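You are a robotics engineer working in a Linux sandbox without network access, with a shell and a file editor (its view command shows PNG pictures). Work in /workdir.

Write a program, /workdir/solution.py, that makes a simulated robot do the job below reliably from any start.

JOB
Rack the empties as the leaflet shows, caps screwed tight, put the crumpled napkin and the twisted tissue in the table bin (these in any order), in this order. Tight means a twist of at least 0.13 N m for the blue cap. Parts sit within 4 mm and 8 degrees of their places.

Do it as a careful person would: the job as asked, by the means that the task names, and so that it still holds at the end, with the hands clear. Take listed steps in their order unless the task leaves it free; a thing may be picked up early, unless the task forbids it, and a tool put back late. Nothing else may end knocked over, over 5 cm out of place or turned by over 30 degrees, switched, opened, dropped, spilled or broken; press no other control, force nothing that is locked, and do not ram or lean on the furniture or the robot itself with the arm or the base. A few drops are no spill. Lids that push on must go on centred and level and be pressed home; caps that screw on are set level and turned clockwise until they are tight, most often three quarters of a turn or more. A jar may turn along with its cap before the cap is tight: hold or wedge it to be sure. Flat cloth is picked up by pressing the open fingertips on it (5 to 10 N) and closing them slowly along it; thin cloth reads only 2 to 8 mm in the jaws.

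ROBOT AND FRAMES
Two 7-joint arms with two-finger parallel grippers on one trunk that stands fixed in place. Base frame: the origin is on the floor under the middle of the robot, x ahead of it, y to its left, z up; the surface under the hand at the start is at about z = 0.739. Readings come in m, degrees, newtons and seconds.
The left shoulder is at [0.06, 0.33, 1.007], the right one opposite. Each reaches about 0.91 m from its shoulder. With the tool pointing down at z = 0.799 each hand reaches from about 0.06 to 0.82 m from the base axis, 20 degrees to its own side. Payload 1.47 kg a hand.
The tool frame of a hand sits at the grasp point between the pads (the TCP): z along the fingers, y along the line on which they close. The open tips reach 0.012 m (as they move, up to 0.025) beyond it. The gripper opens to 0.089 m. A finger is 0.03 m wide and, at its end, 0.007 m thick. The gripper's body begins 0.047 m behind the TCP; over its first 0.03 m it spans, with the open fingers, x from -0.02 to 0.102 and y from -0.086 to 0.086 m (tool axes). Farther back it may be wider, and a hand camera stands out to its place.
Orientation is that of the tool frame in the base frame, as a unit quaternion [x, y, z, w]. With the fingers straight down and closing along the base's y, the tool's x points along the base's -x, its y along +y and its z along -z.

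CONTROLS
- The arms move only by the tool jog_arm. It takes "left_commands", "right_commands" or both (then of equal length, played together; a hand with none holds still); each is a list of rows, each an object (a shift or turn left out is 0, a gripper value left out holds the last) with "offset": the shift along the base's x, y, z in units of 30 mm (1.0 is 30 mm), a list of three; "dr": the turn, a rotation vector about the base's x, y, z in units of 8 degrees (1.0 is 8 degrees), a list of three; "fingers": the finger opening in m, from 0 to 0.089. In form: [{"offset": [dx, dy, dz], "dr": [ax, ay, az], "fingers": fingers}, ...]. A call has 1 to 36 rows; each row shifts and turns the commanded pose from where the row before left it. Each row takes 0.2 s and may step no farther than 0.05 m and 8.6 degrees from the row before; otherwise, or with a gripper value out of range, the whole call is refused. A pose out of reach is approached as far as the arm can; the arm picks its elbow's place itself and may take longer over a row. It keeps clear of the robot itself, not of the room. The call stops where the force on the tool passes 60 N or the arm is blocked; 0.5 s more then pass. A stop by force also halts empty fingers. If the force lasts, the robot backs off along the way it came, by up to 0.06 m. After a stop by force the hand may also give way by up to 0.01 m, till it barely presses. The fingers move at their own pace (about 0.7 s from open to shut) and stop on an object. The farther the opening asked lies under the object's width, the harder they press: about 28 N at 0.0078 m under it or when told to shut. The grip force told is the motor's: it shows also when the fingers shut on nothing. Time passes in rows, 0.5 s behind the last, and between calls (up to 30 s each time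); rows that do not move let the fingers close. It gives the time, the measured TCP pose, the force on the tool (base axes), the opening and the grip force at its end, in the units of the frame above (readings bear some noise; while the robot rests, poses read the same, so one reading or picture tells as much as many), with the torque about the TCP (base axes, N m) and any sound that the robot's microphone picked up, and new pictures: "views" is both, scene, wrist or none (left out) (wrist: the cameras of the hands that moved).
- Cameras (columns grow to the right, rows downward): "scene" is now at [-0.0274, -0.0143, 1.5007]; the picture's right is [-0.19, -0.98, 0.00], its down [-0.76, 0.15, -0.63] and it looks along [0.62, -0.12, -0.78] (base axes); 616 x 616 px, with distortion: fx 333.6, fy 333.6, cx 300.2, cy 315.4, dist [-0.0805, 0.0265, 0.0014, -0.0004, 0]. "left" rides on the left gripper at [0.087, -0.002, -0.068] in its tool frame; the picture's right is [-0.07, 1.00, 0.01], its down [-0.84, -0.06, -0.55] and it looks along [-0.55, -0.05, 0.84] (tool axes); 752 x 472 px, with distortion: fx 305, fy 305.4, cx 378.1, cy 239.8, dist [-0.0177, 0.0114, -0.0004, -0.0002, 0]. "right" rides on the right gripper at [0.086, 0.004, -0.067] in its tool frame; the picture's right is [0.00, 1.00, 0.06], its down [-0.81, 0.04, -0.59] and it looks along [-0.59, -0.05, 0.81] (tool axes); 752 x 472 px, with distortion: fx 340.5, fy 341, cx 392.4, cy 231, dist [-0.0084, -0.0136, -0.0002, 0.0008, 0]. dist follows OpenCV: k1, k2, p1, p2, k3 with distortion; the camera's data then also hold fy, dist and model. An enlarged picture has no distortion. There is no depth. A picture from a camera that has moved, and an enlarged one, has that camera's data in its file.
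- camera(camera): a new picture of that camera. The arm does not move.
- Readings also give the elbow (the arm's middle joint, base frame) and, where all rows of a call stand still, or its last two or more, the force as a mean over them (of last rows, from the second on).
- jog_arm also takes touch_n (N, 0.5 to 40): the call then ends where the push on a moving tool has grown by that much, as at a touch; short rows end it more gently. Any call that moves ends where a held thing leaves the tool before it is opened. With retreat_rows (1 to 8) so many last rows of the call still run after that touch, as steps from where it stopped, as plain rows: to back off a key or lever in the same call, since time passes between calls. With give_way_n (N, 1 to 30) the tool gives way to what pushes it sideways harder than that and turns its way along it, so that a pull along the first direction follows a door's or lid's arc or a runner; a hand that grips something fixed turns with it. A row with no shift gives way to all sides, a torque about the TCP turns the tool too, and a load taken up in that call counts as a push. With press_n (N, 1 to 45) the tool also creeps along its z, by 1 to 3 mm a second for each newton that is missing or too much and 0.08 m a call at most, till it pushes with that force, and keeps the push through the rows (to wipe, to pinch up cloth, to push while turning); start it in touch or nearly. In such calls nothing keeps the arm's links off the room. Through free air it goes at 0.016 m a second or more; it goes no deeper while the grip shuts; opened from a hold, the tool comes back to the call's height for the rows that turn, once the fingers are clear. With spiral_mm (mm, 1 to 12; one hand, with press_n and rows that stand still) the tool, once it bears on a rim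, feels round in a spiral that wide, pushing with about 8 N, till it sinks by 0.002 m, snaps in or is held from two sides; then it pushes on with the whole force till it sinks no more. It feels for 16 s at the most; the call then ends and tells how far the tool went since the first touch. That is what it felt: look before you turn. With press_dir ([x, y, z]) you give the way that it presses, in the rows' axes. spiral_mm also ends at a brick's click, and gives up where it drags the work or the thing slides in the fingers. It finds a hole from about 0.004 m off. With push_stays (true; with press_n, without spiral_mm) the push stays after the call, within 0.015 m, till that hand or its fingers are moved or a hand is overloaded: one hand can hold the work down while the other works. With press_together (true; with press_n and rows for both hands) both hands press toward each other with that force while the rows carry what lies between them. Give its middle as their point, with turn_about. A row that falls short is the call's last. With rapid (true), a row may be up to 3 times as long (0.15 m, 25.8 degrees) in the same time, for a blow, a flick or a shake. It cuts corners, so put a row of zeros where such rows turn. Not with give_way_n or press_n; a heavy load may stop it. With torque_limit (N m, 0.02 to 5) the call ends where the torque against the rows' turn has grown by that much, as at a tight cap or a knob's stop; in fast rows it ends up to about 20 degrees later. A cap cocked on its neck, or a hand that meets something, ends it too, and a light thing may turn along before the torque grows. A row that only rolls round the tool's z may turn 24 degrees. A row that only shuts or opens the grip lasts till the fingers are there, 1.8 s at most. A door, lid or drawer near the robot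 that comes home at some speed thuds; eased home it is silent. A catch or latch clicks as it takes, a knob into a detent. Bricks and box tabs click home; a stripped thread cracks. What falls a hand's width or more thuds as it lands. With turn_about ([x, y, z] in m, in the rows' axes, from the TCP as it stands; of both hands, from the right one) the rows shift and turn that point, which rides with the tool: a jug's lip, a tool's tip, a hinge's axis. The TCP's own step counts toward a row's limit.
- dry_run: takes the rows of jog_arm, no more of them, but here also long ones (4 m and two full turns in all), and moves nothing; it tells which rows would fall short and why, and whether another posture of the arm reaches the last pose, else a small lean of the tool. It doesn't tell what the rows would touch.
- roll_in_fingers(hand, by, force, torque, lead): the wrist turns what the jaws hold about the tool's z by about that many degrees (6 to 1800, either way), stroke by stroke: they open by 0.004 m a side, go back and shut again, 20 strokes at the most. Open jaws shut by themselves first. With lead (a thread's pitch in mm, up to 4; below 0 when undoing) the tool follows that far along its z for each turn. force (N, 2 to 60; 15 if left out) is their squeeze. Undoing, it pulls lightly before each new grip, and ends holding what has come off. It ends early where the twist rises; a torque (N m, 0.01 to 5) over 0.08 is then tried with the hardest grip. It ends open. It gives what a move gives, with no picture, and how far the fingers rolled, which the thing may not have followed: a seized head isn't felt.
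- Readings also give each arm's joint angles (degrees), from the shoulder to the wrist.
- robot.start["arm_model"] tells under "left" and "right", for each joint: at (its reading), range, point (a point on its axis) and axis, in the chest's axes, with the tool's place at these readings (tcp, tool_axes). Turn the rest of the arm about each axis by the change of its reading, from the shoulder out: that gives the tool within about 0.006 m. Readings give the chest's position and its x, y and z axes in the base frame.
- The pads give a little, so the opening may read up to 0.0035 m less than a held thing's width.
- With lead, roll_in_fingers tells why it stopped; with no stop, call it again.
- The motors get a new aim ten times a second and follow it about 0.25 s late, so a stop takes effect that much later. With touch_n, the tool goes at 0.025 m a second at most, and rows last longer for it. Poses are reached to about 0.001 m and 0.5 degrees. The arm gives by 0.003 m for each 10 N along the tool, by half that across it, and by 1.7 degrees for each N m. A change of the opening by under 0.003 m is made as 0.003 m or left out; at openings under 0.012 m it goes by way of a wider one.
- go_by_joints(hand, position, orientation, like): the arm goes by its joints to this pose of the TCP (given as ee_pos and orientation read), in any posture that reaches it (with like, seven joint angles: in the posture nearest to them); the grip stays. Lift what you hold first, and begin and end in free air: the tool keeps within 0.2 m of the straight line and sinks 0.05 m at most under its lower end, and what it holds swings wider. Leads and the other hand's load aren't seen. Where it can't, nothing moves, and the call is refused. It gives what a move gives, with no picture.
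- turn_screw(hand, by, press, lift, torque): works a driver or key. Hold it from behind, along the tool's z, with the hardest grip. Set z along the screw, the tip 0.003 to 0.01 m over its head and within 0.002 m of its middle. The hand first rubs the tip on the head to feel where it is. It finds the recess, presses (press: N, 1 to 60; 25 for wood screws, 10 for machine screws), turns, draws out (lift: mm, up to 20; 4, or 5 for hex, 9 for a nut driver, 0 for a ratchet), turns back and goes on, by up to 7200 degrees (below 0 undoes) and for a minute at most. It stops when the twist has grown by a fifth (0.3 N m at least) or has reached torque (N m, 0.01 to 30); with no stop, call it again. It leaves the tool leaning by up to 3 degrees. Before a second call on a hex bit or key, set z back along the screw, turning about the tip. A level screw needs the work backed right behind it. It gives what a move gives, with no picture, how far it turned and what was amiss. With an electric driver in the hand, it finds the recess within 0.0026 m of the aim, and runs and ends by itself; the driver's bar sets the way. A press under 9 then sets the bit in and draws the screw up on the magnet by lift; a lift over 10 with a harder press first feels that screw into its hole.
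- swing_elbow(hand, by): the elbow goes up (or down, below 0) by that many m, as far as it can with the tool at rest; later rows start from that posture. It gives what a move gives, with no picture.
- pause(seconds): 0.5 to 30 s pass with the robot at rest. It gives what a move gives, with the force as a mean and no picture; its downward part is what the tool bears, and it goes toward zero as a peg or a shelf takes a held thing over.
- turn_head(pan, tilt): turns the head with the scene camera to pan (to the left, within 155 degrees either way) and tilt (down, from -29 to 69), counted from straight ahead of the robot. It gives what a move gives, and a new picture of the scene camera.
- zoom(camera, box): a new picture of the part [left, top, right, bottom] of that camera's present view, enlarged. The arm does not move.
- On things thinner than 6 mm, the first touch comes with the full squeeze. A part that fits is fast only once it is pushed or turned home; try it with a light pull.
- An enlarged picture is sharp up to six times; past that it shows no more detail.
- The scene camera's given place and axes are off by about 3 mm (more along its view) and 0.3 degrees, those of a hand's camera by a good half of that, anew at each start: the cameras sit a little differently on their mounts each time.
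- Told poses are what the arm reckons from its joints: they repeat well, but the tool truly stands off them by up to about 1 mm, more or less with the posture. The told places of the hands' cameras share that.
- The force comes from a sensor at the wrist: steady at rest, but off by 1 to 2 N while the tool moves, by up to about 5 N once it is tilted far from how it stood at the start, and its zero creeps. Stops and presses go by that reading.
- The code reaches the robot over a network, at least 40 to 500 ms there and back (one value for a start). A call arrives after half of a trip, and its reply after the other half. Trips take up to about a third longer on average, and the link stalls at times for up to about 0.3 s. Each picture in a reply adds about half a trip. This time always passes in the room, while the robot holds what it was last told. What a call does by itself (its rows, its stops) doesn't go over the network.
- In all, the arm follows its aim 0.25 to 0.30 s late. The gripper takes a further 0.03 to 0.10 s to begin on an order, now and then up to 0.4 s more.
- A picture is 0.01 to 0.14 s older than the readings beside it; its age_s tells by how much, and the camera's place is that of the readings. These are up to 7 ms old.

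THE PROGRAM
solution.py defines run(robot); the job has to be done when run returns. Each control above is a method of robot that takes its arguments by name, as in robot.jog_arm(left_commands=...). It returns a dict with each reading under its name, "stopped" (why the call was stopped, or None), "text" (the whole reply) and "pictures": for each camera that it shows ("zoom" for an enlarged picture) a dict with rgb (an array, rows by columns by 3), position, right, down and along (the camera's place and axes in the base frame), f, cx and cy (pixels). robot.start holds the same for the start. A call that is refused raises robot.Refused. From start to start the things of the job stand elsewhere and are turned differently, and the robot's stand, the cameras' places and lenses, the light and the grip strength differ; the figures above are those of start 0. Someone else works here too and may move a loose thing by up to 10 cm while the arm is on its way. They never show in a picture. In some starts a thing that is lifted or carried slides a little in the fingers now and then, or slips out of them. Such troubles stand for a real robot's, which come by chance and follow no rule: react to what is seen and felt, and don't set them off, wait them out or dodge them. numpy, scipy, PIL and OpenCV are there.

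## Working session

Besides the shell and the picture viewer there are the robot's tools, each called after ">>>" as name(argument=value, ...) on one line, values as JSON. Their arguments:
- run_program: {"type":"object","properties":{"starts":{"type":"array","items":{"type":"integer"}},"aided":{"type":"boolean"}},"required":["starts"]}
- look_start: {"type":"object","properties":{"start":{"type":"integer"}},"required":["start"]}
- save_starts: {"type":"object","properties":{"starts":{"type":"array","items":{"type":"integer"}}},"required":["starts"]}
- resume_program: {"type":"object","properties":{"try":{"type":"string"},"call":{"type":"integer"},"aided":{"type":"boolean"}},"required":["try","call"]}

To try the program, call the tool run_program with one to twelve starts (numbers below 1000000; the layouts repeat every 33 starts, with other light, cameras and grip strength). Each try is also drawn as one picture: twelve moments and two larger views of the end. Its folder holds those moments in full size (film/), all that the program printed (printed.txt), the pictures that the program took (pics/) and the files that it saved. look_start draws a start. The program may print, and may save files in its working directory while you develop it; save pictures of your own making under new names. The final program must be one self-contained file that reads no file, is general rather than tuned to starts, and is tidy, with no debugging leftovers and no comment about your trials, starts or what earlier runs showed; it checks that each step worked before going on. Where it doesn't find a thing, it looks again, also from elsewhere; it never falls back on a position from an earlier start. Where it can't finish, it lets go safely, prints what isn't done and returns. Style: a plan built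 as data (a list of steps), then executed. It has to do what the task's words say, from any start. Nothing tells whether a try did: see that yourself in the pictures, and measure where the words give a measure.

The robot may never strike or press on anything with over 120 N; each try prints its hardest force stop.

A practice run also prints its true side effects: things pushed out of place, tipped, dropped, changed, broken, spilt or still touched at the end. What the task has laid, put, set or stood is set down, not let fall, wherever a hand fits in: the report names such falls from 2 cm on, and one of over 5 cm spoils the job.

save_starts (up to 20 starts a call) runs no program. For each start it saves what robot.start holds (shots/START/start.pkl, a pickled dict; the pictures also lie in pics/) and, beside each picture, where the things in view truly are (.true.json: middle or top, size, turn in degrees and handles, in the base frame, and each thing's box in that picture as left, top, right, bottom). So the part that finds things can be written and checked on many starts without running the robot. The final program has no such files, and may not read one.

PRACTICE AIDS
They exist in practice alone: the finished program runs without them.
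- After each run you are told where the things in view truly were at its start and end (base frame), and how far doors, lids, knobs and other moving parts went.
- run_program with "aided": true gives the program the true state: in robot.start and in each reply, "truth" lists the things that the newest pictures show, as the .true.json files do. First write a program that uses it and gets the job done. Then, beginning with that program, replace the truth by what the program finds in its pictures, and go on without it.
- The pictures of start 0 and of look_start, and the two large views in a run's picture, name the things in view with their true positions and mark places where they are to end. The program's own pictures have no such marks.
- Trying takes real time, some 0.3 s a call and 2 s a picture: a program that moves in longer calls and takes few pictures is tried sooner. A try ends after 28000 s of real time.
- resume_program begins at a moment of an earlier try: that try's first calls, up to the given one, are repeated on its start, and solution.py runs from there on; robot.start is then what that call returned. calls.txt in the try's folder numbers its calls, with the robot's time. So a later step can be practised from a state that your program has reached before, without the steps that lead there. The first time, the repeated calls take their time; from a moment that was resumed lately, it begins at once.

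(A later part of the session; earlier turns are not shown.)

```bash
cd /workdir; cat dev/sum; dev/sum 024
```

```text
#!/usr/bin/env python3
import sys,glob,re
for d in sorted(sum((glob.glob(f'/workdir/runs/{a}*') for a in sys.argv[1:]),[]),key=lambda d:(d[:17],len(d),d)):
    o=[]
    for l in open(d+'/log.txt'):
        w=l.split()
        if len(w)<2: continue
        if w[1]=='transfer': o.append('|'+(w[3][:3]+w[2][0]+w[5][:-2] if len(w)>4 else 'NONE'))
        elif w[1]=='grip' and 0.4<float(w[-1][:-1])<15: o.append('g'+w[-1][:-1])
        elif w[1]=='down' and not -3<float(w[3])<7 and not (o and [x for x in o if x[0]=='|'][-1:] and [x for x in o if x[0]=='|'][-1].startswith('|cap') and float(w[3])<11): o.append('d'+w[3])
        elif w[1]=='near' and float(w[3][2:])<.56 and not(w[2]=='bottle' and 'tilt 9' in l): o.append(f'q{w[0]}{w[2]}{w[3][3:]}')
        elif w[1]=='mouth': o.append('m'+w[3])
        elif w[1]=='twist': o.append('t'+w[2].split('/')[0]+'!') if w[6]=='True' else None
        elif w[1]=='TEXT': o.append('<'+' '.join(w[2:])[:40]+'>')
        elif w[1]=='>>' and w[2]!='Done:': o.append('\n   '+l.strip()[:110]+'\n   ')
        elif w[1]=='load' and (m:=re.search(r'err\[(.*?)\].*dfoot \[(.*?)\]',l)):
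            e,f=(max(abs(float(x)) for x in g.split()) for g in m.groups())
            if e>3 or f>6: o.append(f'L{w[0]}e{e:.0f}f{f:.0f}')
        elif w[1]=='END': o.append(' '.join(w[6:]))
        elif 'Error' in l: o.append(l)
    print(d.split('/')[-1],' '.join(o))
024_start42 d11.9 |botl0 g5.6 d9.3 |botr75 g5.0 d10.2 |botl8 g4.7 g7.4 d10.3 |capl0 m-0.09 d14.3 t136! t12! |capl16 m-0.07 d15.6 t38! t7! |canr32 g4.1 d9.8 |glal8 d10.6 |glal8 d10.8 |cupr32 g1.9 g0.7 g6.0 |papl0 g14.6 |papl8 g8.6 real 934 cpu 80 clock 899.0 MB 1062
024_start44 d10.9 |botr24 g4.1 g6.0 d8.4 |botr-55 g2.2 g3.2 g5.5 d9.0 |botr16 g4.2 g4.7 g7.7 d8.7 |capl24 m-0.16 q[181]neck.51 d23.7 q[191]neck.53 d16.0 t68! t10! |capr16 m-0.08 d15.9 t15! t8! |canr24 g3.0 g4.4 d8.8 |glar16 
   [383] >> rack glass (front left): stopped in row 2 (right hand): the held thing left the tool; the commanded p
    |glar-10 d10.3 q[424]glass.55 |NONE 
   [424] >> rack glass (front middle): no hand can bring it to its place
    |NONE 
   [438] >> rack glass (front middle): no hand can bring it to its place
    |NONE 
   [480] >> rack glass (front middle): no hand can bring it to its place
    |NONE 
   [488] >> rack glass (front middle): no hand can bring it to its place
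    |NONE 
   [529] >> rack glass (front middle): no hand can bring it to its place
    |NONE 
   [537] >> rack glass (front middle): no hand can bring it to its place
    |NONE 
   [576] >> rack glass (front middle): no hand can bring it to its place
    
   [576] >> Not done: rack glass (front middle); rack cup (front right); throw away paper; throw away paper; look
    real 883 cpu 89 clock 826.9 MB 891
024_start46 
024_start47 
024_start49 d15.6 |botr24 g4.7 g6.2 d8.6 |botr-65 g2.9 g3.9 g5.1 L[113]e9f13 L[119]e10f1 |botr8 g3.5 g7.3 d9.8 |capl8 m-0.03 d14.0 t67! t9! |capr16 m-0.09 d16.1 t28! t12! |canr0 <heard: crack> g2.7 g3.0 
   [294] >> rack can (back right): the fingers missed the can
    |canr-10 q[319]can.49 g1.5 g4.0 L[324]e11f12 L[328]e8f4 |glar8 g2.2 d8.9 |glar16 d9.5 |cupl8 g3.4 d10.0 |papl0 g10.0 |papl0 g13.6 real 900 cpu 90 clock 815.6 MB 893
024_start50 d14.1 |botr16 g5.3 d9.2 |botr-55 g3.1 g4.2 g7.9 L[113]e4f4 L[119]e4f1 d11.0 |botr16 g6.1 d9.2 |capr24 m-0.35 d23.5 d16.6 t82! t17! |capr16 m-0.05 d16.2 t74! t14! |canl16 g4.1 d9.7 |canr16 g3.8 d9.6 |glar8 d9.8 |glar24 d9.2 |cupr0 g1.8 g0.6 g0.6 g1.7 g1.3 
   [435] >> rack cup (front right): the fingers missed the cup
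    |cupr-10 g1.4 g1.2 g2.2 d9.7 |papl0 g10.8 |papl0 g13.7 real 961 cpu 83 clock 892.4 MB 909
024_start51 d9.2 |botr24 g3.5 g6.0 d10.0 |botr-55 g2.4 g3.7 g4.5 g5.5 d11.0 |botr8 g4.0 g4.9 g6.7 d10.2 |capr24 m-0.09 d15.2 t8! t7! |capr16 m-0.02 d15.3 t95! t4! |canl40 g3.9 d9.8 |canr0 g2.5 g4.9 d10.7 |glar8 d10.6 |glar8 d10.3 |cupr0 g4.8 d10.8 |papl0 g12.7 |papl8 g9.4 real 953 cpu 78 clock 906.5 MB 912
024_start52 d13.5 |botl24 g3.8 g4.3 <heard: crack> g5.3 d8.7 |botr57 g1.7 g3.2 <heard: crack, crack> g1.3 
   [113] >> rack bottle (back middle): the fingers missed the bottle
    |botr-55 
   [141] >> rack bottle (back middle): the bottle is not where it was
    |botr57 
   [195] >> rack bottle (back middle): the bottle has moved
    |botr-55 g1.0 g2.5 
   [228] >> rack bottle (back middle): the fingers missed the bottle
    |botr-55 g1.3 
   [295] >> rack bottle (back middle): the fingers missed the bottle
    |botr57 g1.6 
   [331] >> rack bottle (back middle): the fingers missed the bottle
    |botr-55 
   [393] >> rack bottle (back middle): the fingers missed the bottle
    
   [401] >> Not done: rack bottle (back middle); screw on cap (back left); screw on cap (back middle); rack can (
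    real 713 cpu 113 clock 765.4 MB 940
```

```bash
cd /workdir; cat src/00_head.py src/05_steps.py src/40_arms.py
```

```text
"""Clear the table: rack the empties as the leaflet shows, cap the bottles, bin the waste paper.

A hand's pose is written (x, y, z, yaw, tilt): the fingers always close along a level line, yaw is
the bearing of the hand's camera side and a positive tilt raises that side. Lengths are in metres,
angles in degrees.
"""
from collections import Counter
from dataclasses import dataclass, field, replace
from functools import lru_cache, partial
from itertools import product

import cv2
import numpy as np
from scipy import ndimage
from scipy.optimize import least_squares
from scipy.sparse.csgraph import dijkstra
from scipy.spatial.transform import Rotation

UP = np.array([0.0, 0.0, 1.0])
SIDES = ("left", "right")
ROUGH_LEVEL = 0.739     # of the table, as the task tells it; the true level is seen and felt
ALL_ROUND = np.arange(-180.0, 180.0, 10.0)


class Setback(Exception):
    """A step went wrong in a way that a fresh look and another attempt may mend."""


def unit(v):
    return v / np.maximum(np.linalg.norm(v, axis=-1, keepdims=True), 1e-12)


def dot(a, b):
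    return np.sum(a * b, axis=-1)


def bearing(angle):
    """The level unit vector at this angle from the base's x."""
    a = np.radians(angle)
    return np.stack([np.cos(a), np.sin(a), np.zeros_like(a)], axis=-1)


def angle_of(v):
    return np.degrees(np.arctan2(v[..., 1], v[..., 0]))


def wrap(angle):
    return (angle + 180.0) % 360.0 - 180.0


def gap(a, b):
    """The level distance between two points."""
    return float(np.hypot(a[0] - b[0], a[1] - b[1]))


def tool_axes(yaw, tilt):
    """The tool's x, y and z as the columns of a matrix."""
    yaw, tilt = np.broadcast_arrays(np.asarray(yaw, float), np.asarray(tilt, float))
    out, t = bearing(yaw), np.radians(tilt)[..., None]
    return np.stack([out * np.cos(t) + UP * np.sin(t), bearing(yaw - 90.0),
                     out * np.sin(t) - UP * np.cos(t)], axis=-1)


def raised(pose, rise):
    return pose + [0, 0, rise, 0, 0]


def between(a, b, step, turn):
    """Poses from just after a up to b, at most a step and a turn apart."""
    d = np.asarray(b) - a
    n = int(np.ceil(max(np.linalg.norm(d[:3]) / step, np.hypot(d[3], d[4]) / turn, 1.0)))
    return a + d * (np.arange(1, n + 1) / n)[:, None]


# ---------------------------------------------------------------------------------------------
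# The plan
# ---------------------------------------------------------------------------------------------

@dataclass(frozen=True, eq=False)
class Step:
    action: str         # the method of Job that carries it out
    thing: str = None
    hole: str = None    # of the caddy, as seen by one who reads the leaflet

    def __str__(self):
        return " ".join(filter(None, (self.action.replace("_", " "), self.thing, self.hole and f"({self.hole})")))


PLAN = [
    Step("get_bearings"),
    Step("free_the_hemmed_in"),
    Step("rack", "bottle", "back left"),
    Step("rack", "bottle", "back middle"),
    Step("screw_on", "cap", "back left"),
    Step("screw_on", "cap", "back middle"),
    Step("rack", "can", "back right"),
    Step("rack", "glass", "front left"),
    Step("rack", "glass", "front middle"),
    Step("rack", "cup", "front right"),
    Step("throw_away", "paper"),
    Step("throw_away", "paper"),
    Step("look_it_over"),
]


# ---------------------------------------------------------------------------------------------
# The arms
# ---------------------------------------------------------------------------------------------

class Link:
    """The robot and its latest readings."""

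    def __init__(self, robot):
        self.robot = robot
        self.readings = dict(robot.start)

    def call(self, control, **arguments):
        try:
            reply = getattr(self.robot, control)(**arguments)
        except self.robot.Refused as refusal:
            raise Setback(f"{control} was refused: {refusal}") from refusal
        self.readings.update(reply)
        return reply


class Arm:
    def __init__(self, link, side):
        self.link = link
        self.side = side
        self.grasp = None       # how it holds what it holds
        self.way_out = None     # while it is down among things: the opening that frees it, and the height to rise to

    def read(self, name):
        return np.array(self.link.readings[f"{self.side}_{name}"])

    @property
    def frame(self):
        return self.read("ee_pos"), Rotation.from_quat(self.read("orientation")).as_matrix()

    @property
    def opening(self):
        return float(self.read("grip_width"))

    @property
    def load(self):
        return self.grasp and self.grasp.load

    @property
    def held(self):
        """The load as it is placed in the room."""
        return carried(self.load, *self.frame)

    @property
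    def holds(self):
        return self.read("finger_force") > 0.45

    @property
    def pose(self):
        """The measured pose, its yaw counted on from the last joint so that it never wraps."""
        place, axes = self.frame
        roll = self.read("joint angles")[6] * (1 if self.side == "left" else -1)
        guess = angle_of(place - SHOULDER[self.side]) + roll
        yaw = guess + wrap(angle_of(axes[:, 1]) + 90.0 - guess)
        return np.array([*place, yaw, np.degrees(np.arctan2(axes[2, 0], axes[:, 0] @ bearing(yaw)))])

    def parts(self, camera):
        """Points that outline each part of the arm that this camera may have in view."""
        place, axes = self.frame
        hand = [place + corners_of(part) @ axes.T for part in hand_parts(self.opening)]
        if camera == self.side:
            return hand[:4]
        shoulder = SHOULDER[self.side]
        joints = [shoulder - 0.27 * UP, shoulder, self.read("elbow"), place - 0.27 * axes[:, 2]]
        return hand + [Limb(a, b, 0.085).skin() for a, b in zip(joints, joints[1:])]

    def jog(self, rows, **options):
        """Play rows; returns why they were stopped, if they were."""
        for first in range(0, len(rows), 36):
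            reply = self.link.call("jog_arm", **{f"{self.side}_commands": rows[first:first + 36]}, **options)
            if reply["stopped"]:
                return reply["stopped"]
        return None

    def move(self, goal, step=0.03, **options):
        """Go straight to a pose."""
        here, axes, rows = self.pose, self.frame[1], []
        for pose in between(here, goal, step, 7.0):
            following = tool_axes(*pose[3:])
            spin = Rotation.from_matrix(following @ axes.T).as_rotvec(degrees=True)
            spin /= max(np.linalg.norm(spin) / 8.4, 1.0)
            rows.append({"offset": ((pose[:3] - here[:3]) / 0.03).tolist(), "dr": (spin / 8.0).tolist()})
            here, axes = pose, following
        return self.jog(rows, **options)

    def is_at(self, pose, within):
        """Whether it is within this distance of a pose; a degree counts as two millimetres."""
        return np.linalg.norm((self.pose - pose) * [1, 1, 1, 0.001, 0.002]) < within

    def reach(self, pose, within=0.0008):
        """Go straight to a pose through free air, and make sure of being there."""
        for _ in range(3):
            if self.is_at(pose, within):
                return
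            stopped = self.move(pose)
            if stopped and not ("left the tool" in stopped and self.holds):
                raise Setback(stopped)
        if not self.is_at(pose, within + 0.002):
            raise Setback(f"the {self.side} arm fell short of its aim")

    def travel(self, corners):
        """Follow a route, keeping the elbow up as the route has it."""
        for corner in corners:
            for pose in between(self.pose, corner, 0.18, 70.0):
                self.reach(pose, 0.008)
                if np.linalg.norm(self.read("elbow") - posture(self.side, self.pose)[2]) > 0.05:
                    self.link.call("swing_elbow", hand=self.side, by=0.2)

    def feel_down(self, pose, force, step):
        """Go down to a pose till the tool touches; returns how far above the pose it stopped."""
        self.move(pose, step, touch_n=force)
        return self.pose[2] - pose[2]

    def twist(self, centre, angle, press, torque):
        """Turn clockwise round an upright axis while pressing down; returns how far, and whether it met the torque."""
        before, count = self.pose, int(np.ceil(angle / 5.0))
        stopped = self.jog([{"dr": [0.0, 0.0, -float(angle) / count / 8.0]}] * count, torque_limit=torque,
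                           turn_about=((centre - before[:3]) * [1, 1, 0]).tolist(), press_n=press, press_dir=[0, 0, -1])
        if stopped and "torque" not in stopped:
            raise Setback(stopped)
        return before[3] - self.pose[3], bool(stopped)

    def grip(self, opening):
        if abs(opening - self.opening) > 0.001:
            self.jog([{"fingers": float(opening)}] * 3)

    def pinch(self, width, kind):
        """Close on a thing, each time a little farther, till it is held just firmly enough."""
        squeeze = kind.squeeze
        for _ in range(4):
            self.grip(width - squeeze)
            if self.read("finger_force") >= kind.force:
                return
            squeeze += np.clip((1.3 * kind.force - self.read("finger_force")) / 3000, 0.0007, 0.002)
            self.grip(self.opening + 0.004)
        raise Setback(f"the fingers missed the {kind.name}")

    def let_go(self):
        self.grip(self.grasp.release)
        self.grasp = None

    def back_out(self):
        """Rise straight up from among the things."""
        if self.way_out:
            opening, height = self.way_out
            if not self.grasp:
                self.grip(max(opening, self.opening))
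            self.reach(raised(self.pose, max(height - self.pose[2], 0)), 0.004)
            self.way_out = None
```

```bash
cd /workdir; sed -n 1,290p src/50_job.py
```

```text
# ---------------------------------------------------------------------------------------------
# Looking and getting about
# ---------------------------------------------------------------------------------------------

class Surveyor:
    """The robot as it looks over the table and moves its arms above it."""
    STRIPS = {"scene": ((-1, -0.3), (-0.35, 0.35), (0.3, 1)), "left": ((-0.25, 0.9),), "right": ((-0.9, 0.25),)}

    def __init__(self, robot):
        self.link = Link(robot)
        self.arms = {side: Arm(self.link, side) for side in SIDES}
        self.cameras = {name: Camera(np.array([3, 3, 5, 5, 5, 5]) * (0.001 if name == "scene" else 0.0006))
                        for name in self.STRIPS}
        self.world = World(None)

    def look(self, camera, box=None):
        if box:
            picture = self.link.call("zoom", camera=camera, box=box)["pictures"]["zoom"]
        else:
            picture = self.link.call("camera", camera=camera)["pictures"][camera]
        return View(self.cameras[camera], picture, [part for arm in self.arms.values() for part in arm.parts(camera)])

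    def steer(self, arm, pose):
        """Take an arm to a pose by a clear route."""
        if not arm.is_at(pose, 0.008):
            corners = Space(self.world, arm.side).route(arm.pose, pose, arm.opening, arm.load)
            if corners is None:
                raise Setback(f"there is no clear way for the {arm.side} arm")
            arm.travel(corners)

    def park(self, but=None):
        """Take the arms to their lookouts, the lower one first."""
        for arm in sorted(self.arms.values(), key=lambda arm: arm.pose[2]):
            if arm is not but:
                self.steer(arm, lookout(self.world.table, arm.side))

    def go(self, arm, pose, opening=None):
        """Take an arm to a pose with the other one out of the way; an empty hand arrives with this opening."""
        self.park(but=arm)
        if opening:
            arm.grip(min(opening, arm.opening))
        self.steer(arm, pose)
        if opening:
            arm.grip(opening)

    def raise_hands(self):
        """Lift both hands out of the head's view, well above anything that may stand on a table."""
        for side, arm in self.arms.items():
            y = 0.3 if side == "left" else -0.3
            for pose in (raised(arm.pose, max(1.14 - arm.pose[2], 0)), [0.4, y, 1.18, 0, 0], [0.4, y, 1.3, 0, 45]):
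                arm.move(np.array(pose, float))

    def look_round(self):
        """Pictures of the table from above, part by part."""
        views, table = [], self.world.table
        for side, wides in (("left", (0.65, 0.2)), ("right", (-0.6, -0.2))):
            for wide, deep in product(wides, (-0.6, 0.0)):
                poses = Space(self.world, side).viewpoints(table.point(deep, wide), 0.47)
                poses = poses[(poses[:, 2] > table.centre[2] + 0.31) & (np.abs(posture(side, poses)[1]) < 15)]
                if len(poses):
                    self.go(self.arms[side], poses[np.argmin(np.abs(poses[:, 4] - 30))], WIDE_OPEN)
                    views.append(self.look(side))
        return views

    def survey(self, thorough=False):
        """Look over the table and bring what is known of it up to date; returns the pictures."""
        wholes, views, table = [], self.look_round() if thorough else [], self.world.table
        self.park()
        for arm in self.arms.values():
            arm.grip(WIDE_OPEN)
        for camera, strips in self.STRIPS.items():
            wholes.append(self.look(camera))
            for strip in strips:
                corners = table.point([-1, -1, 0.6, 0.6], strip * 2)
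                views.append(self.look(camera, wholes[-1].box_round(np.vstack([corners, corners[2:] + 0.12 * UP]))))
        locate_fixtures(self.world, wholes, views + wholes[1:])
        take_stock(self.world, views + wholes[1:])
        return views + wholes[1:]

    def touch_table(self):
        """Find the table's level by a light touch on a free spot."""
        for spot, arm in product(free_spots(self.world, self.world.caddy.place, self.world.caddy.place),
                                 self.arms.values()):
            poses = np.array([[*(spot + fingertip(0.02) * UP), yaw, 0] for yaw in ALL_ROUND])
            pose, _ = Space(self.world, arm.side).best_pose(poses, 0.02, 0.10, least=0.012)
            if pose is not None:
                self.go(arm, raised(pose, 0.10), 0.02)
                arm.way_out = 0.02, arm.pose[2]
                arm.feel_down(raised(pose, 0.012), 4.0, 0.005)
                above = arm.feel_down(raised(pose, -0.012), 3.0, 0.001) - 0.012
                arm.back_out()
                if abs(above) < 0.010:
                    self.world.table.centre[2] = self.world.caddy.place[2] = spot[2] + above
                    return
        raise Setback("the table was not felt where it is seen")

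    def true_up_cameras(self):
        """Learn how the cameras sit on their mounts, from the caddy as seen from several sides."""
        caddy, views = self.world.caddy, []
        for side, arm in self.arms.items():
            poses = Space(self.world, side).viewpoints(caddy.point([0, 0, Caddy.TOP]), 0.28)
            for roll in (-90, 0, 90) if len(poses) else ():
                pose = poses[np.argmin(np.abs(posture(side, poses)[1] - roll) + np.abs(poses[:, 4] - 30 * (roll == 0)))]
                self.go(arm, pose, WIDE_OPEN)
                views.append(self.look(side))
        self.park()
        views.append(self.look("scene", self.look("scene").box_round(caddy.point(caddy.face(0.03)))))
        for view in views:
            view.cover([body for body in self.world.bodies() if isinstance(body, Thing)])
        self.world.caddy = align_cameras(views, caddy, [0.01, 0.01, 0.0003, 3, 0.03], (0.008, *FINE, 0.001))


# ---------------------------------------------------------------------------------------------
# Doing the job
# ---------------------------------------------------------------------------------------------

ATTEMPTS = 7
CAP_TORQUE = 0.22       # N m, well over the twist that counts as tight
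HOME = 0.008            # a load that stops higher than this above its landing has met a rim
# Where to try next then, in millimetres toward the camera's side and across.
NUDGES = ((0, 0), (-2, 0), (2, 0), (-1, 1.7), (-1, -1.7), (1, 1.7), (1, -1.7), (-4, 0), (4, 0),
          (-3, 1.7), (-3, -1.7), (3, 1.7), (3, -1.7), (0, 3.5), (0, -3.5))


class Job(Surveyor):
    fetched = None      # the last step whose thing has been in a hand

    def carry_out(self, step):
        """Do a step, taking stock anew after each setback; returns whether it is done."""
        for attempt in range(ATTEMPTS):
            self.world.setbacks = attempt
            try:
                if attempt:
                    self.free_hands()
                    self.look_again(attempt)
                getattr(self, step.action)(step)
            except Setback as setback:
                print(f"{step}: {setback}")
            else:
                self.world.done.append(step)
                return True
        return False

    def look_again(self, attempt):
        """Take stock anew, every other time from elsewhere."""
        if self.world.caddy:
            self.survey(thorough=attempt % 2 == 0)
        else:
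            self.link.call("turn_head", pan=8.0 * (attempt - 1) * (-1) ** attempt, tilt=50.0)

    def free_hands(self):
        """Back out from among the things, and set down what a hand still holds."""
        for arm in self.arms.values():
            arm.grasp = arm.grasp if arm.holds else None
            arm.back_out()
            if arm.grasp:
                self.check_load(arm)
                here, space = arm.held.foot, Space(self.world, arm.side)
                landings = [landing for landing in map(Stand, free_spots(self.world, here, here))
                            if landing.pose(space, arm.grasp)[0] is not None]
                if not landings:
                    raise Setback("there is no free spot to set the load down on")
                self.set_aside(arm, landings[0])

    def put_down_here(self):
        """Lower what a hand still holds till it touches, and let go."""
        for arm in self.arms.values():
            if arm.grasp:
                arm.way_out = arm.grasp.release, arm.pose[2]
                lowest = arm.held.skin()[:, 2].min()
                arm.feel_down(raised(arm.pose, self.world.level - lowest), 3.0, 0.003)
                arm.let_go()
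                arm.back_out()

    def wind_up(self):
        """If the job is not finished, let go safely and tell what is left."""
        if left := [step for step in PLAN if step not in self.world.done]:
            for tidy_up in (self.free_hands, self.put_down_here, self.park) if self.world.caddy else ():
                try:
                    tidy_up()
                except Setback as setback:
                    print(setback)
            print("Not done:", "; ".join(map(str, left)))

    # The steps of the plan

    def get_bearings(self, _):
        """Find the table and all that is on it, its exact level, and how the cameras sit."""
        if not self.world.caddy:
            self.raise_hands()
            self.world.table = find_table(self.look("scene"), ROUGH_LEVEL)
            self.survey()
        if self.world.missing() or not self.world.bin:
            raise Setback("not all things are to be seen")
        self.touch_table()
        self.true_up_cameras()
        self.survey()

    def free_the_hemmed_in(self, _):
        """Set aside what the hands could no longer get at once the caddy has filled."""
        for index, step in enumerate(PLAN):
            later = replace(self.world, loose=[], done=PLAN[:index])
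            for thing in list(self.world.loose):
                if thing.kind.name == step.thing and not any(picks(later, thing)):
                    if transfer := relay(self.world, thing):
                        self.set_aside(self.take(transfer), transfer.landing)

    def rack(self, step):
        """Stand a thing in its hole."""
        if self.world.missing()[step.thing] and self.sits(step, self.inspect(step)):
            return
        arm = self.fetch(step)
        self.bring_home(arm, landing_of(self.world, step), partial(self.find_hole, step))
        arm.let_go()
        arm.back_out()
        if not self.sits(step, self.look(arm.side)):
            raise Setback("it does not sit in its hole")

    def screw_on(self, step):
        """Set a cap level on its bottle and turn it tight."""
        if self.world.missing()["cap"] and self.sits(step, self.inspect(step)):
            arm = self.regrip_cap(step)
            self.tighten(arm)
        else:
            arm = self.fetch(step)
            if is_mouth_up(self.check_load(arm), arm.held):
                self.turn_over(arm)
                raise Setback("the cap lay mouth up")
            self.bring_home(arm, landing_of(self.world, step), partial(self.find_neck, step))
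            turned = self.tighten(arm)
            if turned < 150:
                arm.move(pose_with(arm.load, arm.held.foot, arm.pose[3] + min(turned, 40))[0])
                raise Setback("the cap jammed before it had run down its thread")
        arm.let_go()
        arm.back_out()
        if not self.sits(step, self.look(arm.side)):
            raise Setback("the cap is not on its bottle")

    def throw_away(self, step):
        """Lower a paper into the bin and let it go there."""
        if self.world.missing()["paper"] and self.world.setbacks > 1 and self.fetched is step:
            print("The paper has left the hand, and is no longer on the table")
            return
        arm, world = self.fetch(step), self.world
        for _ in range(2):
            landing = landing_of(world, step)
            pose = self.hover(arm, landing)
            self.spot(arm, world.bin, 0.012)
            if gap(world.bin.foot, landing.foot) < 0.002:
                break
        arm.way_out = arm.grasp.release, arm.pose[2]
        if arm.feel_down(pose, 4.0, 0.005) > 0.02:
            raise Setback("the hand met something above the bin")
        grasp = arm.grasp
        arm.let_go()
        arm.grip(PAPER_PINCH)
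        if arm.holds:
            arm.grasp = grasp
            raise Setback("the paper clings to the fingers")
        arm.way_out = PAPER_PINCH, arm.way_out[1]
        arm.back_out()
        self.spot(arm, world.bin, 0.012)

    def look_it_over(self, _):
        """With the hands clear, see that all is in the caddy and that no paper has missed the bin."""
        views, world = self.survey(), self.world
        for thing in world.in_caddy():
            for view in views:
                view.cover_before(thing, [body for body in (world.bin, *world.in_caddy()) if gap(body.foot, thing.foot) > 0.02])
            share, seen = edge_share(views, thing, 0.002)
            if seen > 0.7 and share < 0.4:
                raise Setback(f"a {thing.kind.name} is not in its place")
        if stray := search(views, world, "paper"):
            world.loose.append(stray)
        if any(thing.kind.name == "paper" for thing in world.loose):
            self.throw_away(Step("throw_away", "paper"))
            raise Setback("a paper was still on the table")

    # Taking things

    def fetch(self, step):
        """Get a step's thing into a hand that can bring it to its landing, by way of the table if need be."""
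        for _ in range(5):
            if not self.world.bin or all(thing.kind.name != step.thing for thing in self.world.loose):
                raise Setback("not all things are to be seen")
            landing = landing_of(self.world, step)
            transfer = next_transfer(self.world, step.thing, landing)
            if transfer is None:
                break
            arm = self.take(transfer)
```

```bash
cd /workdir; sed -n 290,540p src/50_job.py
```

```text
            arm = self.take(transfer)
            if transfer.landing is landing:
                self.fetched = step
                return arm
            self.set_aside(arm, transfer.landing)
        raise Setback("no hand can bring it to its place")

    def spot(self, arm, thing, spread):
        """Bring a thing's place up to date from a hand's camera."""
        view = self.look(arm.side)
        view.cover_before(thing, self.world.bodies())
        found = find_close(view, thing, spread, 0.04 * min(self.world.setbacks, 3))
        if found is None:
            self.world.loose = [other for other in self.world.loose if other is not thing]
            raise Setback(f"the {thing.kind.name} is not where it was")
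        thing.foot, thing.axis = found.foot, found.axis

    def take(self, transfer):
        """Come down on a thing as it is seen from just above, grip it and lift it; returns the arm."""
        arm, thing, grasp, pick = self.arms[transfer.side], transfer.thing, transfer.grasp, transfer.pick
        space, paper = Space(self.world, arm.side, thing), thing.kind.name == "paper"
        for _ in range(3):
            self.go(arm, raised(pick, grasp.rise), grasp.opening)
            self.spot(arm, thing, 0.024)
            if paper:
                break
            grasp = grasp_of(thing, grasp.tilt)
            poses = space.windings(grasp.poses)
            pick = poses[np.argmin(np.abs(poses[:, 3] - pick[3]))]
            if space.column_clearance(pick[None], grasp.opening, grasp.rise, thing)[0] < TIGHT:
                raise Setback(f"there is no room for the hand at the {thing.kind.name}")
            if arm.is_at(raised(pick, grasp.rise), 0.012):
                break
        arm.reach(raised(pick, grasp.rise), 0.0012)
        arm.way_out = grasp.opening, arm.pose[2]
        if arm.feel_down(pick, 4.0, 0.005) > 0.004:
            raise Setback(f"the hand met something above the {thing.kind.name}")
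        if paper:
            arm.grip(PAPER_PINCH)
        else:
            self.spot(arm, thing, 0.008)
            offset = as_load(thing, *arm.frame).middle - grasp.load.middle
            if np.linalg.norm(offset) > 0.006:
                raise Setback(f"the {thing.kind.name} has moved")
            grasp.load.foot += offset * [1, 0, 1]
            arm.pinch(grasp.width, thing.kind)
        if not arm.holds:
            raise Setback(f"the fingers missed the {thing.kind.name}")
        arm.grasp = grasp
        self.world.loose.remove(thing)
        arm.back_out()
        self.check_load(arm)
        return arm

    def check_load(self, arm):
        """Make sure that a hand still holds its load, and see how it sits there; returns the picture."""
        if not arm.holds:
            raise Setback(f"the {arm.load.kind.name} has slipped out of the hand")
        if arm.load.kind.name == "paper":
            return None
        view = self.look(arm.side)
        load = find_load(view, arm.load, *arm.frame)
        arm.grasp = replace(arm.grasp, load=load, slid=arm.grasp.slid + load.middle - arm.load.middle)
        return view

    # Setting things down

    def hover(self, arm, landing):
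        """Bring a load above its landing; returns the pose to let go in."""
        pose, _ = landing.pose(Space(self.world, arm.side), arm.grasp)
        if pose is None:
            raise Setback("as it sits in the hand, it can't be brought to its place")
        self.go(arm, raised(pose, landing.rise))
        return pose

    def line_up(self, arm, landing, locate):
        """Hold a load upright over its landing as both are seen from there; returns the pose to go down to."""
        for _ in range(4):
            view = self.check_load(arm)
            if locate:
                if np.linalg.norm(arm.grasp.slid) > 0.016:
                    raise Setback("it has slid too far in the fingers")
                landing = locate(arm, view)
            aim = pose_with(arm.load, landing.foot, arm.pose[3])[0]
            if arm.is_at(raised(aim, landing.rise), 0.012):
                return aim
            self.hover(arm, landing)
        raise Setback("it can't be lined up with its place")

    def bring_home(self, arm, landing, locate=None):
        """Lower a load till it rests on its landing, which locate finds anew in each picture."""
        self.hover(arm, landing)
        for nudges in (NUDGES[:1], NUDGES[:7], NUDGES):
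            aim = self.line_up(arm, landing, locate)
            arm.reach(raised(aim, landing.rise))
            arm.way_out = arm.grasp.release, aim[2] + max(landing.rise, arm.grasp.rise - 0.015)
            if self.feel_home(arm, aim, landing, nudges):
                return
            self.check_load(arm)
            if arm.held.foot[2] < landing.foot[2] + 0.7 * HOME:
                return
            arm.reach(raised(aim, landing.rise), 0.004)
            arm.way_out = None
        raise Setback("it does not go all the way down")

    def feel_home(self, arm, aim, landing, nudges):
        """Go down at each of these nudges from an aim in turn; returns whether the load went home at one."""
        for index, (toward, across) in enumerate(nudges):
            pose = aim + [*(toward * bearing(aim[3]) + across * bearing(aim[3] + 90)) / 1000, 0, 0]
            if index:
                arm.move(raised(arm.pose, 0.005))
                arm.move(raised(pose, arm.pose[2] - pose[2]))
            if arm.feel_down(raised(pose, landing.gently), 3.0, 0.003) < 0.002:
                if arm.feel_down(raised(pose, -0.010), 2.5, 0.001) < 0.010 + HOME:
                    return True
        return False

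    def set_aside(self, arm, landing):
        """Set a load down on a free spot of the table."""
        load = arm.load
        self.bring_home(arm, landing)
        arm.let_go()
        arm.back_out()
        if load.kind.name == "paper":
            load = replace(load, scale=np.array([2 * load.scale[1], 0.02]))
        self.world.loose.append(load.set_down(landing.foot, arm.pose[3]))

    def find_hole(self, step, arm, view):
        """The landing in a hole of the caddy, as a picture shows it."""
        view.cover([arm.held, *(body for body in self.world.bodies() if isinstance(body, Thing))])
        caddy, share = follow_caddy([view], self.world.caddy, FINE)
        if share < 0.4:
            raise Setback("the caddy is not where it was")
        self.world.caddy = caddy
        return landing_of(self.world, step)

    def inspect(self, step):
        """A close picture of a step's place."""
        thing = self.world.racked(step)
        top = thing.at(thing.height)
        side = min(SIDES, key=lambda side: gap(SHOULDER[side], top))
        space = Space(self.world, side)
        poses = space.viewpoints(top, 0.24)
        if not len(poses):
            raise Setback("there is no room to look at its place")
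        strain = np.abs(posture(side, poses)[1]) + np.abs(poses[:, 4] - 60)
        self.go(self.arms[side], poses[np.argmax(space.novelty(poses) - strain / 100)], WIDE_OPEN)
        return self.look(side)

    def sits(self, step, view):
        """A step's thing, if a picture shows it in its place."""
        thing = self.world.racked(step)
        view.cover_before(thing, [other for other in self.world.in_caddy() if gap(other.foot, thing.foot) > 0.02])
        return find_close(view, thing, 0.004)

    # Caps

    def turn_over(self, arm):
        """Set down a cap that is held mouth up; tip it onto its edge, and on onto its mouth."""
        grasp, (high, low) = arm.grasp, TIPPING
        spot, side, yaw = room_to_tip(self.world, arm.side, grasp, arm.held.foot)
        self.set_aside(arm, Stand(spot))
        arm, cap = self.arms[side], self.world.loose[-1]
        pose = partial(tipping_pose, cap, yaw)
        self.go(arm, pose(high, 0, 0.055), grasp.opening)
        self.spot(arm, cap, 0.016)
        flat, on_edge = cap.height / 2, cap.radius(0)
        for offset, before, after in ((-0.010, flat, on_edge), (0.0, on_edge, flat + 0.003)):
            arm.way_out = grasp.opening, self.world.level + 0.08
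            arm.reach(pose(high, offset, 0.03))
            arm.feel_down(pose(high, offset, before), 3.0, 0.003)
            arm.pinch(grasp.width, cap.kind)
            for tilt in TIPPING:
                arm.reach(pose(tilt, offset, 0.03))
            arm.feel_down(pose(low, offset, after), 3.0, 0.002)
            arm.grip(grasp.opening)
            arm.reach(pose(low, offset, 0.03), 0.002)
        arm.back_out()

    def find_neck(self, step, arm, view):
        """The landing on a bottle's neck, as a picture shows it. A tilted hand draws back to see past its cap."""
        bottle, above = replace(self.world.racked(replace(step, thing="bottle")), kind=NECK), arm.pose
        if above[4] > 12:
            arm.move(above - [*bearing(above[3]) * above[4] / 1000, 0, 0])
            view = self.look(arm.side)
        view.cover([arm.held])
        arm.reach(above, 0.002)
        found = find_close(view, bottle, 0.006, 0.15)
        if found is None:
            raise Setback("the bottle is not where it was")
        landing = landing_of(self.world, step)
        return replace(landing, foot=landing.foot + found.foot - bottle.foot)

    def regrip_cap(self, step):
        """Take hold of a cap that is on its bottle already; returns the arm."""
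        cap, landing = self.world.racked(step), landing_of(self.world, step)
        ways = [(side, grasp_of(cap, tilt)) for side in SIDES for tilt in (0.0, 12.0, 24.0, 36.0)]
        side, grasp = max(ways, key=lambda way: landing.pose(Space(self.world, way[0]), way[1])[1] + way[1].merit)
        arm, (pose, _) = self.arms[side], landing.pose(Space(self.world, side), grasp)
        if pose is None:
            raise Setback("no hand can turn the cap")
        self.go(arm, raised(pose, landing.rise), grasp.opening)
        pose = pose_with(grasp.load, (self.sits(step, self.look(side)) or cap).foot, pose[3])[0]
        arm.reach(raised(pose, landing.rise))
        arm.way_out = grasp.opening, arm.pose[2]
        if arm.feel_down(pose, 4.0, 0.005) > 0.004:
            raise Setback("the hand met something above the cap")
        arm.pinch(grasp.width, cap.kind)
        arm.grasp = grasp
        return arm

    def tighten(self, arm):
        """Turn the held cap, stroke by stroke, till it twice resists with the full torque; returns how far it went.

        The press holds the bottle against the caddy's floor; it grows where the bottle turns along.
        """
        grasp, turned, stops = arm.grasp, 0.0, 0
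        centre = arm.held.foot
        stroke = Neck(centre, 0.0).stroke(Space(self.world, arm.side), grasp)[:, 3]
        first, last = arm.pose[3], stroke.min(initial=arm.pose[3] - 40)
        while stops < 2:
            if turned > 1400:
                raise Setback("the cap does not come tight")
            if arm.pose[3] - last < 20:
                centre[2] = arm.held.foot[2]
                arm.let_go()
                for pose in pose_with(grasp.load, centre, np.linspace(arm.pose[3], first, int((first - last) / 45) + 2)[1:]):
                    arm.reach(pose, 0.003)
                arm.reach(pose)
                arm.pinch(grasp.width, grasp.load.kind)
                arm.grasp = grasp
            press = float(np.interp(turned, [150, 250, 650, 1000], [6, 20, 20, 38]))
            angle, resisted = arm.twist(centre, min(arm.pose[3] - last, 140), press, CAP_TORQUE)
            turned, stops = turned + angle, (stops * (angle < 30) + 1) * resisted
        return turned


def run(robot):
    job = Job(robot)
    try:
        for step in PLAN:
            if not job.carry_out(step):
                break
            print("Done:", step)
    finally:
        job.wind_up()
```

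```bash
cd /workdir; sed -n 1,140p src/10_world.py
```

```text
# ---------------------------------------------------------------------------------------------
# The things of the job
# ---------------------------------------------------------------------------------------------

# How the inner or upper side of an edge differs from the other one, in brightness and in blueness.
ANY, BRIGHTER, BLUER, LESS_BLUE = (0, 0), (1, 0), (0, 1), (0, -1)
# The part of a ring that shows. A rim shows whole from its own end, an end-on ring only from near the axis.
FRONT, BACK, WHOLE, RIM, END_ON = range(5)


@dataclass(frozen=True)
class Kind:
    """A round thing at scale 1: its shape, its looks and how it is held."""
    name: str
    profile: tuple          # (height, radius) from the foot up
    rings: tuple = ()       # edges round it: (height, radius, part, contrast)
    sides: tuple = ()       # stretches of its silhouette: (from height, to height, contrast)
    patches: tuple = ()     # level discs of one colour: (height, radius, colour)
    rest: tuple = ()        # when it lies: how high its middle is, and how far its top dips
    bite: float = 0.0       # how far below the top the fingertips reach
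    squeeze: float = 0.0    # how far under its width the fingers are first told to close
    force: float = 0.0      # the least grip that holds it, in newtons; a hard grip crushes thin walls
    likely: float = 0.2     # how well it has to match the pictures to count as seen


KINDS = {kind.name: kind for kind in (
    Kind("bottle", rest=(.0256, 2.0), bite=0.014, squeeze=0.0037, force=5.0,
         profile=((0, .020), (.003, .0255), (.007, .028), (.120, .028), (.130, .026), (.142, .0205), (.152, .0140),
                  (.172, .0134)),
         rings=((.1555, .0152, FRONT, BLUER), (.1585, .0135, FRONT, LESS_BLUE),
                (.1585, .0152, BACK, BLUER), (.1555, .0130, BACK, LESS_BLUE),
                (.157, .0154, END_ON, ANY), (.157, .0128, END_ON, ANY), (.121, .028, END_ON, ANY),
                (.108, .028, FRONT, LESS_BLUE), (.064, .028, FRONT, BRIGHTER),
                (.008, .028, FRONT, BRIGHTER), (.001, .0215, FRONT, BRIGHTER)),
         sides=((.012, .055, ANY), (.076, .104, BLUER), (.118, .145, ANY)),
         patches=((.088, .023, "blue"), (.030, .015, "other"), (.135, .010, "other"))),
    Kind("can", rest=(.0263, 0.0), bite=0.028, squeeze=0.0018, force=3.5,
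         profile=((0, .022), (.011, .0263), (.120, .0263), (.134, .0222)),
         rings=((.134, .0218, RIM, ANY), (.134, .0218, RIM, ANY), (.116, .0263, FRONT, BLUER),
                (.116, .0263, FRONT, BLUER), (.012, .0263, RIM, ANY)),
         sides=((.014, .058, ANY), (.072, .118, ANY)),
         patches=((.065, .012, "yellow"), (.105, .008, "yellow"), (.134, .014, "other"))),
    Kind("glass", rest=(.0272, -2.3), bite=0.025, squeeze=0.003, force=10.0, likely=0.33,
         profile=((0, .0255), (.088, .029)),
         rings=((.088, .0290, WHOLE, ANY), (.088, .0290, BACK, ANY), (.088, .0275, FRONT, ANY),
                (.010, .0235, WHOLE, ANY), (0, .0255, FRONT, ANY)),
         sides=((.008, .038, ANY), (.048, .078, ANY)),
         patches=((.050, .015, "other"), (.010, .015, "amber"), (.080, .018, "other"))),
    Kind("cup", rest=(.0255, -5.5), bite=0.022, squeeze=0.007, force=2.0, likely=0.4,
         profile=((0, .022), (.069, .0272), (.072, .0295)),
         rings=((.0712, .0296, WHOLE, ANY), (.0712, .0296, BACK, ANY), (.0712, .0268, FRONT, ANY),
                (0, .022, FRONT, ANY)),
         sides=((.006, .030, ANY), (.039, .063, ANY)),
         patches=((.072, .024, "pale"),)),
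    Kind("cap", rest=(.0163, 0.0), bite=0.012, squeeze=0.012, force=10.0, likely=0.3,
         profile=((0, .0163), (.015, .0163)),
         rings=((.0147, .0160, BACK, ANY), (.0147, .0160, BACK, BLUER), (.015, .0148, FRONT, ANY),
                (.0003, .0158, FRONT, ANY), (.0003, .0158, FRONT, BLUER)),
         sides=((.002, .013, BLUER),),
         patches=((.015, .012, "blue"),)),
    Kind("bin", likely=0.35,
         profile=((0, .0592), (.124, .0685), (.130, .070)),
         rings=((.128, .0712, BACK, BLUER), (.128, .0708, WHOLE, ANY), (.129, .0672, WHOLE, ANY),
                (0, .0592, FRONT, ANY)),
         sides=((.010, .055, ANY), (.070, .115, BLUER)),
         patches=((.130, .050, "dark"), (.065, .040, "dark"))),
    Kind("paper", profile=((0, .6), (.2, 1), (.8, 1), (1, .6))),
)}
NECK = replace(KINDS["bottle"], rings=KINDS["bottle"].rings[:7], sides=((.162, .170, ANY),))
CAP_SEATED = 0.0125     # how far a tight cap reaches down over the neck
PAPER_MIDDLE = 0.015    # the height of a paper's middle above the table
PAPER_PINCH = 0.012     # the opening that holds a paper


@dataclass(eq=False)
class Thing:
    kind: Kind
    foot: np.ndarray        # the middle of its underside
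    axis: np.ndarray        # from the foot to the top
    scale: np.ndarray       # along the axis, and across it

    @property
    def profile(self):
        return (np.array(self.kind.profile) * self.scale).T

    @property
    def height(self):
        return self.profile[0, -1]

    @property
    def middle(self):
        return self.at(self.height / 2)

    @property
    def upright(self):
        return self.axis[2] > 0.9

    @property
    def toppled(self):
        return not self.upright and self.kind.name != "paper"

    def set_down(self, spot, yaw=0.0):
        """The thing standing on a spot; a paper lies there, along this bearing."""
        if self.kind.name == "paper":
            return replace(self, foot=spot + PAPER_MIDDLE * UP - bearing(yaw) * self.height / 2, axis=bearing(yaw))
        return replace(self, foot=spot, axis=UP)

    def laid_down(self, spot, yaw):
        """The thing on its side with its middle over a spot and its top toward a bearing, or over many such."""
        rise, dip = self.kind.rest
        axis = unit(bearing(yaw) - np.tan(np.radians(dip)) * UP)
        return replace(self, foot=spot + rise * self.scale[1] * UP - axis * self.height / 2, axis=axis)

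    def at(self, height):
        return self.foot + height * self.axis

    def radius(self, height):
        return np.interp(height, *self.profile)

    def skin(self, levels=9):
        """Points all over its surface."""
        heights = np.union1d(np.linspace(0, self.height, levels), self.profile[0])[:, None, None]
        one = unit(np.cross(self.axis, [0.6, 0.0, 0.8]))
        turn = np.linspace(0, 2 * np.pi, 16, endpoint=False)[:, None]
        spokes = np.cos(turn) * one + np.sin(turn) * np.cross(self.axis, one)
        return (self.at(heights) + self.radius(heights) * spokes).reshape(-1, 3)

    def distance(self, points):
        """How far points lie outside it."""
        along = (points - self.foot) @ self.axis
        beside = np.linalg.norm(points - self.at(along[..., None]), axis=-1) - self.radius(along)
        if self.kind.name == "bin":
            beside = np.maximum(beside, np.minimum(-beside - 0.007, 1.0) * (along > 0.01))
        return outside(beside, np.maximum(-along, along - self.height))

    def outline(self, eye):
        """Points on the edges that an eye sees, the edges' directions and contrasts, and which of them face it.

        The foot and the axis may hold many poses at once.
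        """
```

```bash
cd /workdir; for r in 024_start49 024_start52; do echo == $r; grep -n -i -B8 -A6 crack runs/$r/log.txt | cut -c1-170; done; grep -n -i crack runs/024_start52/moves.txt | head; head -c 1500 runs/024_start52/calls.txt | tail -5
```

```text
== 024_start49
97-[279]   near cap q=0.81 err[0.4 -0.0 -2.0] tilt 0/0.0 moved [-1.2 0.9]
98-[279]   sits True model err[1.7 -0.9 -2.0] tilt 0/0.0
99-[279] >> Done: screw on cap (back middle)
100-[279]   transfer right can tilt 0.0 pick(0.456 -0.178 0.868 20 0) -> Stand(0.667 -0.111 0.744)
101-[284]   near can q=0.76 err[1.2 -0.4 -0.7] tilt 0/0.0 moved [0.1 -0.8]
102-[286]   near can q=0.64 err[1.3 0.0 -0.7] tilt 0/0.0 moved [0.1 0.4]
103-[287]   grip 51.4 -> 51.1 0.1N
104-[288]   grip 55.1 -> 55.3 0.2N
105:[289] TEXT heard: crack
106-[289]   grip 49.9 -> 49.7 0.0N
107-[290]   grip 53.7 -> 53.9 0.0N
108-[291]   grip 48.4 -> 49.3 2.7N
109-[292]   grip 53.3 -> 52.8 0.1N
110-[293]   grip 47.7 -> 49.3 3.0N
111-[294]   grip 53.3 -> 52.8 0.1N
== 024_start52
9-[69] >> Done: free the hemmed in
10-[69]   transfer left bottle tilt 24.0 pick(0.785 0.043 0.912 -20 24) -> Stand(0.670 0.064 0.741)
11-[75]   near bottle q=0.69 err[-0.4 0.0 -1.0] tilt 0/0.0 moved [-0.6 0.6]
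12-[77]   near bottle q=0.67 err[-0.3 -0.2 -1.0] tilt 0/0.0 moved [0.1 -0.2]
13-[78]   grip 23.0 -> 24.6 3.8N
14-[79]   grip 28.6 -> 28.1 0.1N
15-[80]   grip 22.1 -> 23.8 4.3N
16-[81]   grip 27.8 -> 27.3 0.1N
17:[82] TEXT heard: crack
18-[82]   grip 21.3 -> 22.6 5.3N
19-[84]   load bottle q=0.54 err[-1.2 -1.1 -2.9] tilt 1/0.1 dfoot [-0.9 0.4 0.5]
20-[87]   load bottle q=0.47 err[-1.4 0.5 -1.7] tilt 1/0.6 dfoot [-1.7 0.3 -0.5]
21-[87]   caddy q=0.93 err[-1.6 -0.2 -1.6] yaw 0.2 s 0.964/0.959
22-[90]   down short 8.7
23-[93]   !!NEW drained bottle (0.670 0.065 0.825) 0 60
--
26-[93] >> Done: rack bottle (back left)
27-[93]   transfer right bottle tilt 57.0 pick(0.586 -0.317 0.770 43 -33) -> Stand(0.480 -0.249 0.735)
28-[102]   near bottle q=0.59 err[-2.7 -2.4 -1.2] tilt 92/92.0 moved [-1.9 -0.2]
29-[105]   near bottle q=0.49 err[-5.7 -3.3 -1.2] tilt 92/92.0 moved [-3.0 -0.9]
30-[106]   grip 50.3 -> 50.7 1.7N
31-[107]   grip 54.7 -> 54.2 0.1N
32-[108]   grip 48.7 -> 49.9 3.2N
33-[109]   grip 53.9 -> 53.4 0.0N
34:[110] TEXT heard: crack, crack
35-[110]   grip 47.6 -> 47.2 0.1N
36-[111]   grip 51.2 -> 51.1 0.0N
37-[112]   grip 45.6 -> 46.0 1.3N
38-[113]   grip 50.0 -> 49.9 0.0N
39-[113] >> rack bottle (back middle): the fingers missed the bottle
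40-[130]   caddy q=0.99 (0.611 -0.013 0.735) -10.7 0.964
98:[82] 183.8 l 3r  (0.785 0.043 0.912 -20 24) F [0.1, -0.1, 0.6] T [0.03, 0.07, 0.01] w 0.0226 5.3 q [18, 51, 6, 59, -6, 46, 4]  heard: crack
142:[110] 241.5 r 3r  (0.584 -0.317 0.770 43 -33) F [0.2, -0.2, 0.2] T [0.04, 0.02, -0.03] w 0.0472 0.1 q [-1, 48, 14, 82, -27, 82, -20] stopped in row 3 (right hand): the held thing left the tool; the commanded pose is now the heard: crack, crack
79 177.4 s jog_arm
80 179.7 s jog_arm
81 181.4 s jog_arm
82 183.8 s jog_arm
83 185.3 s j
```

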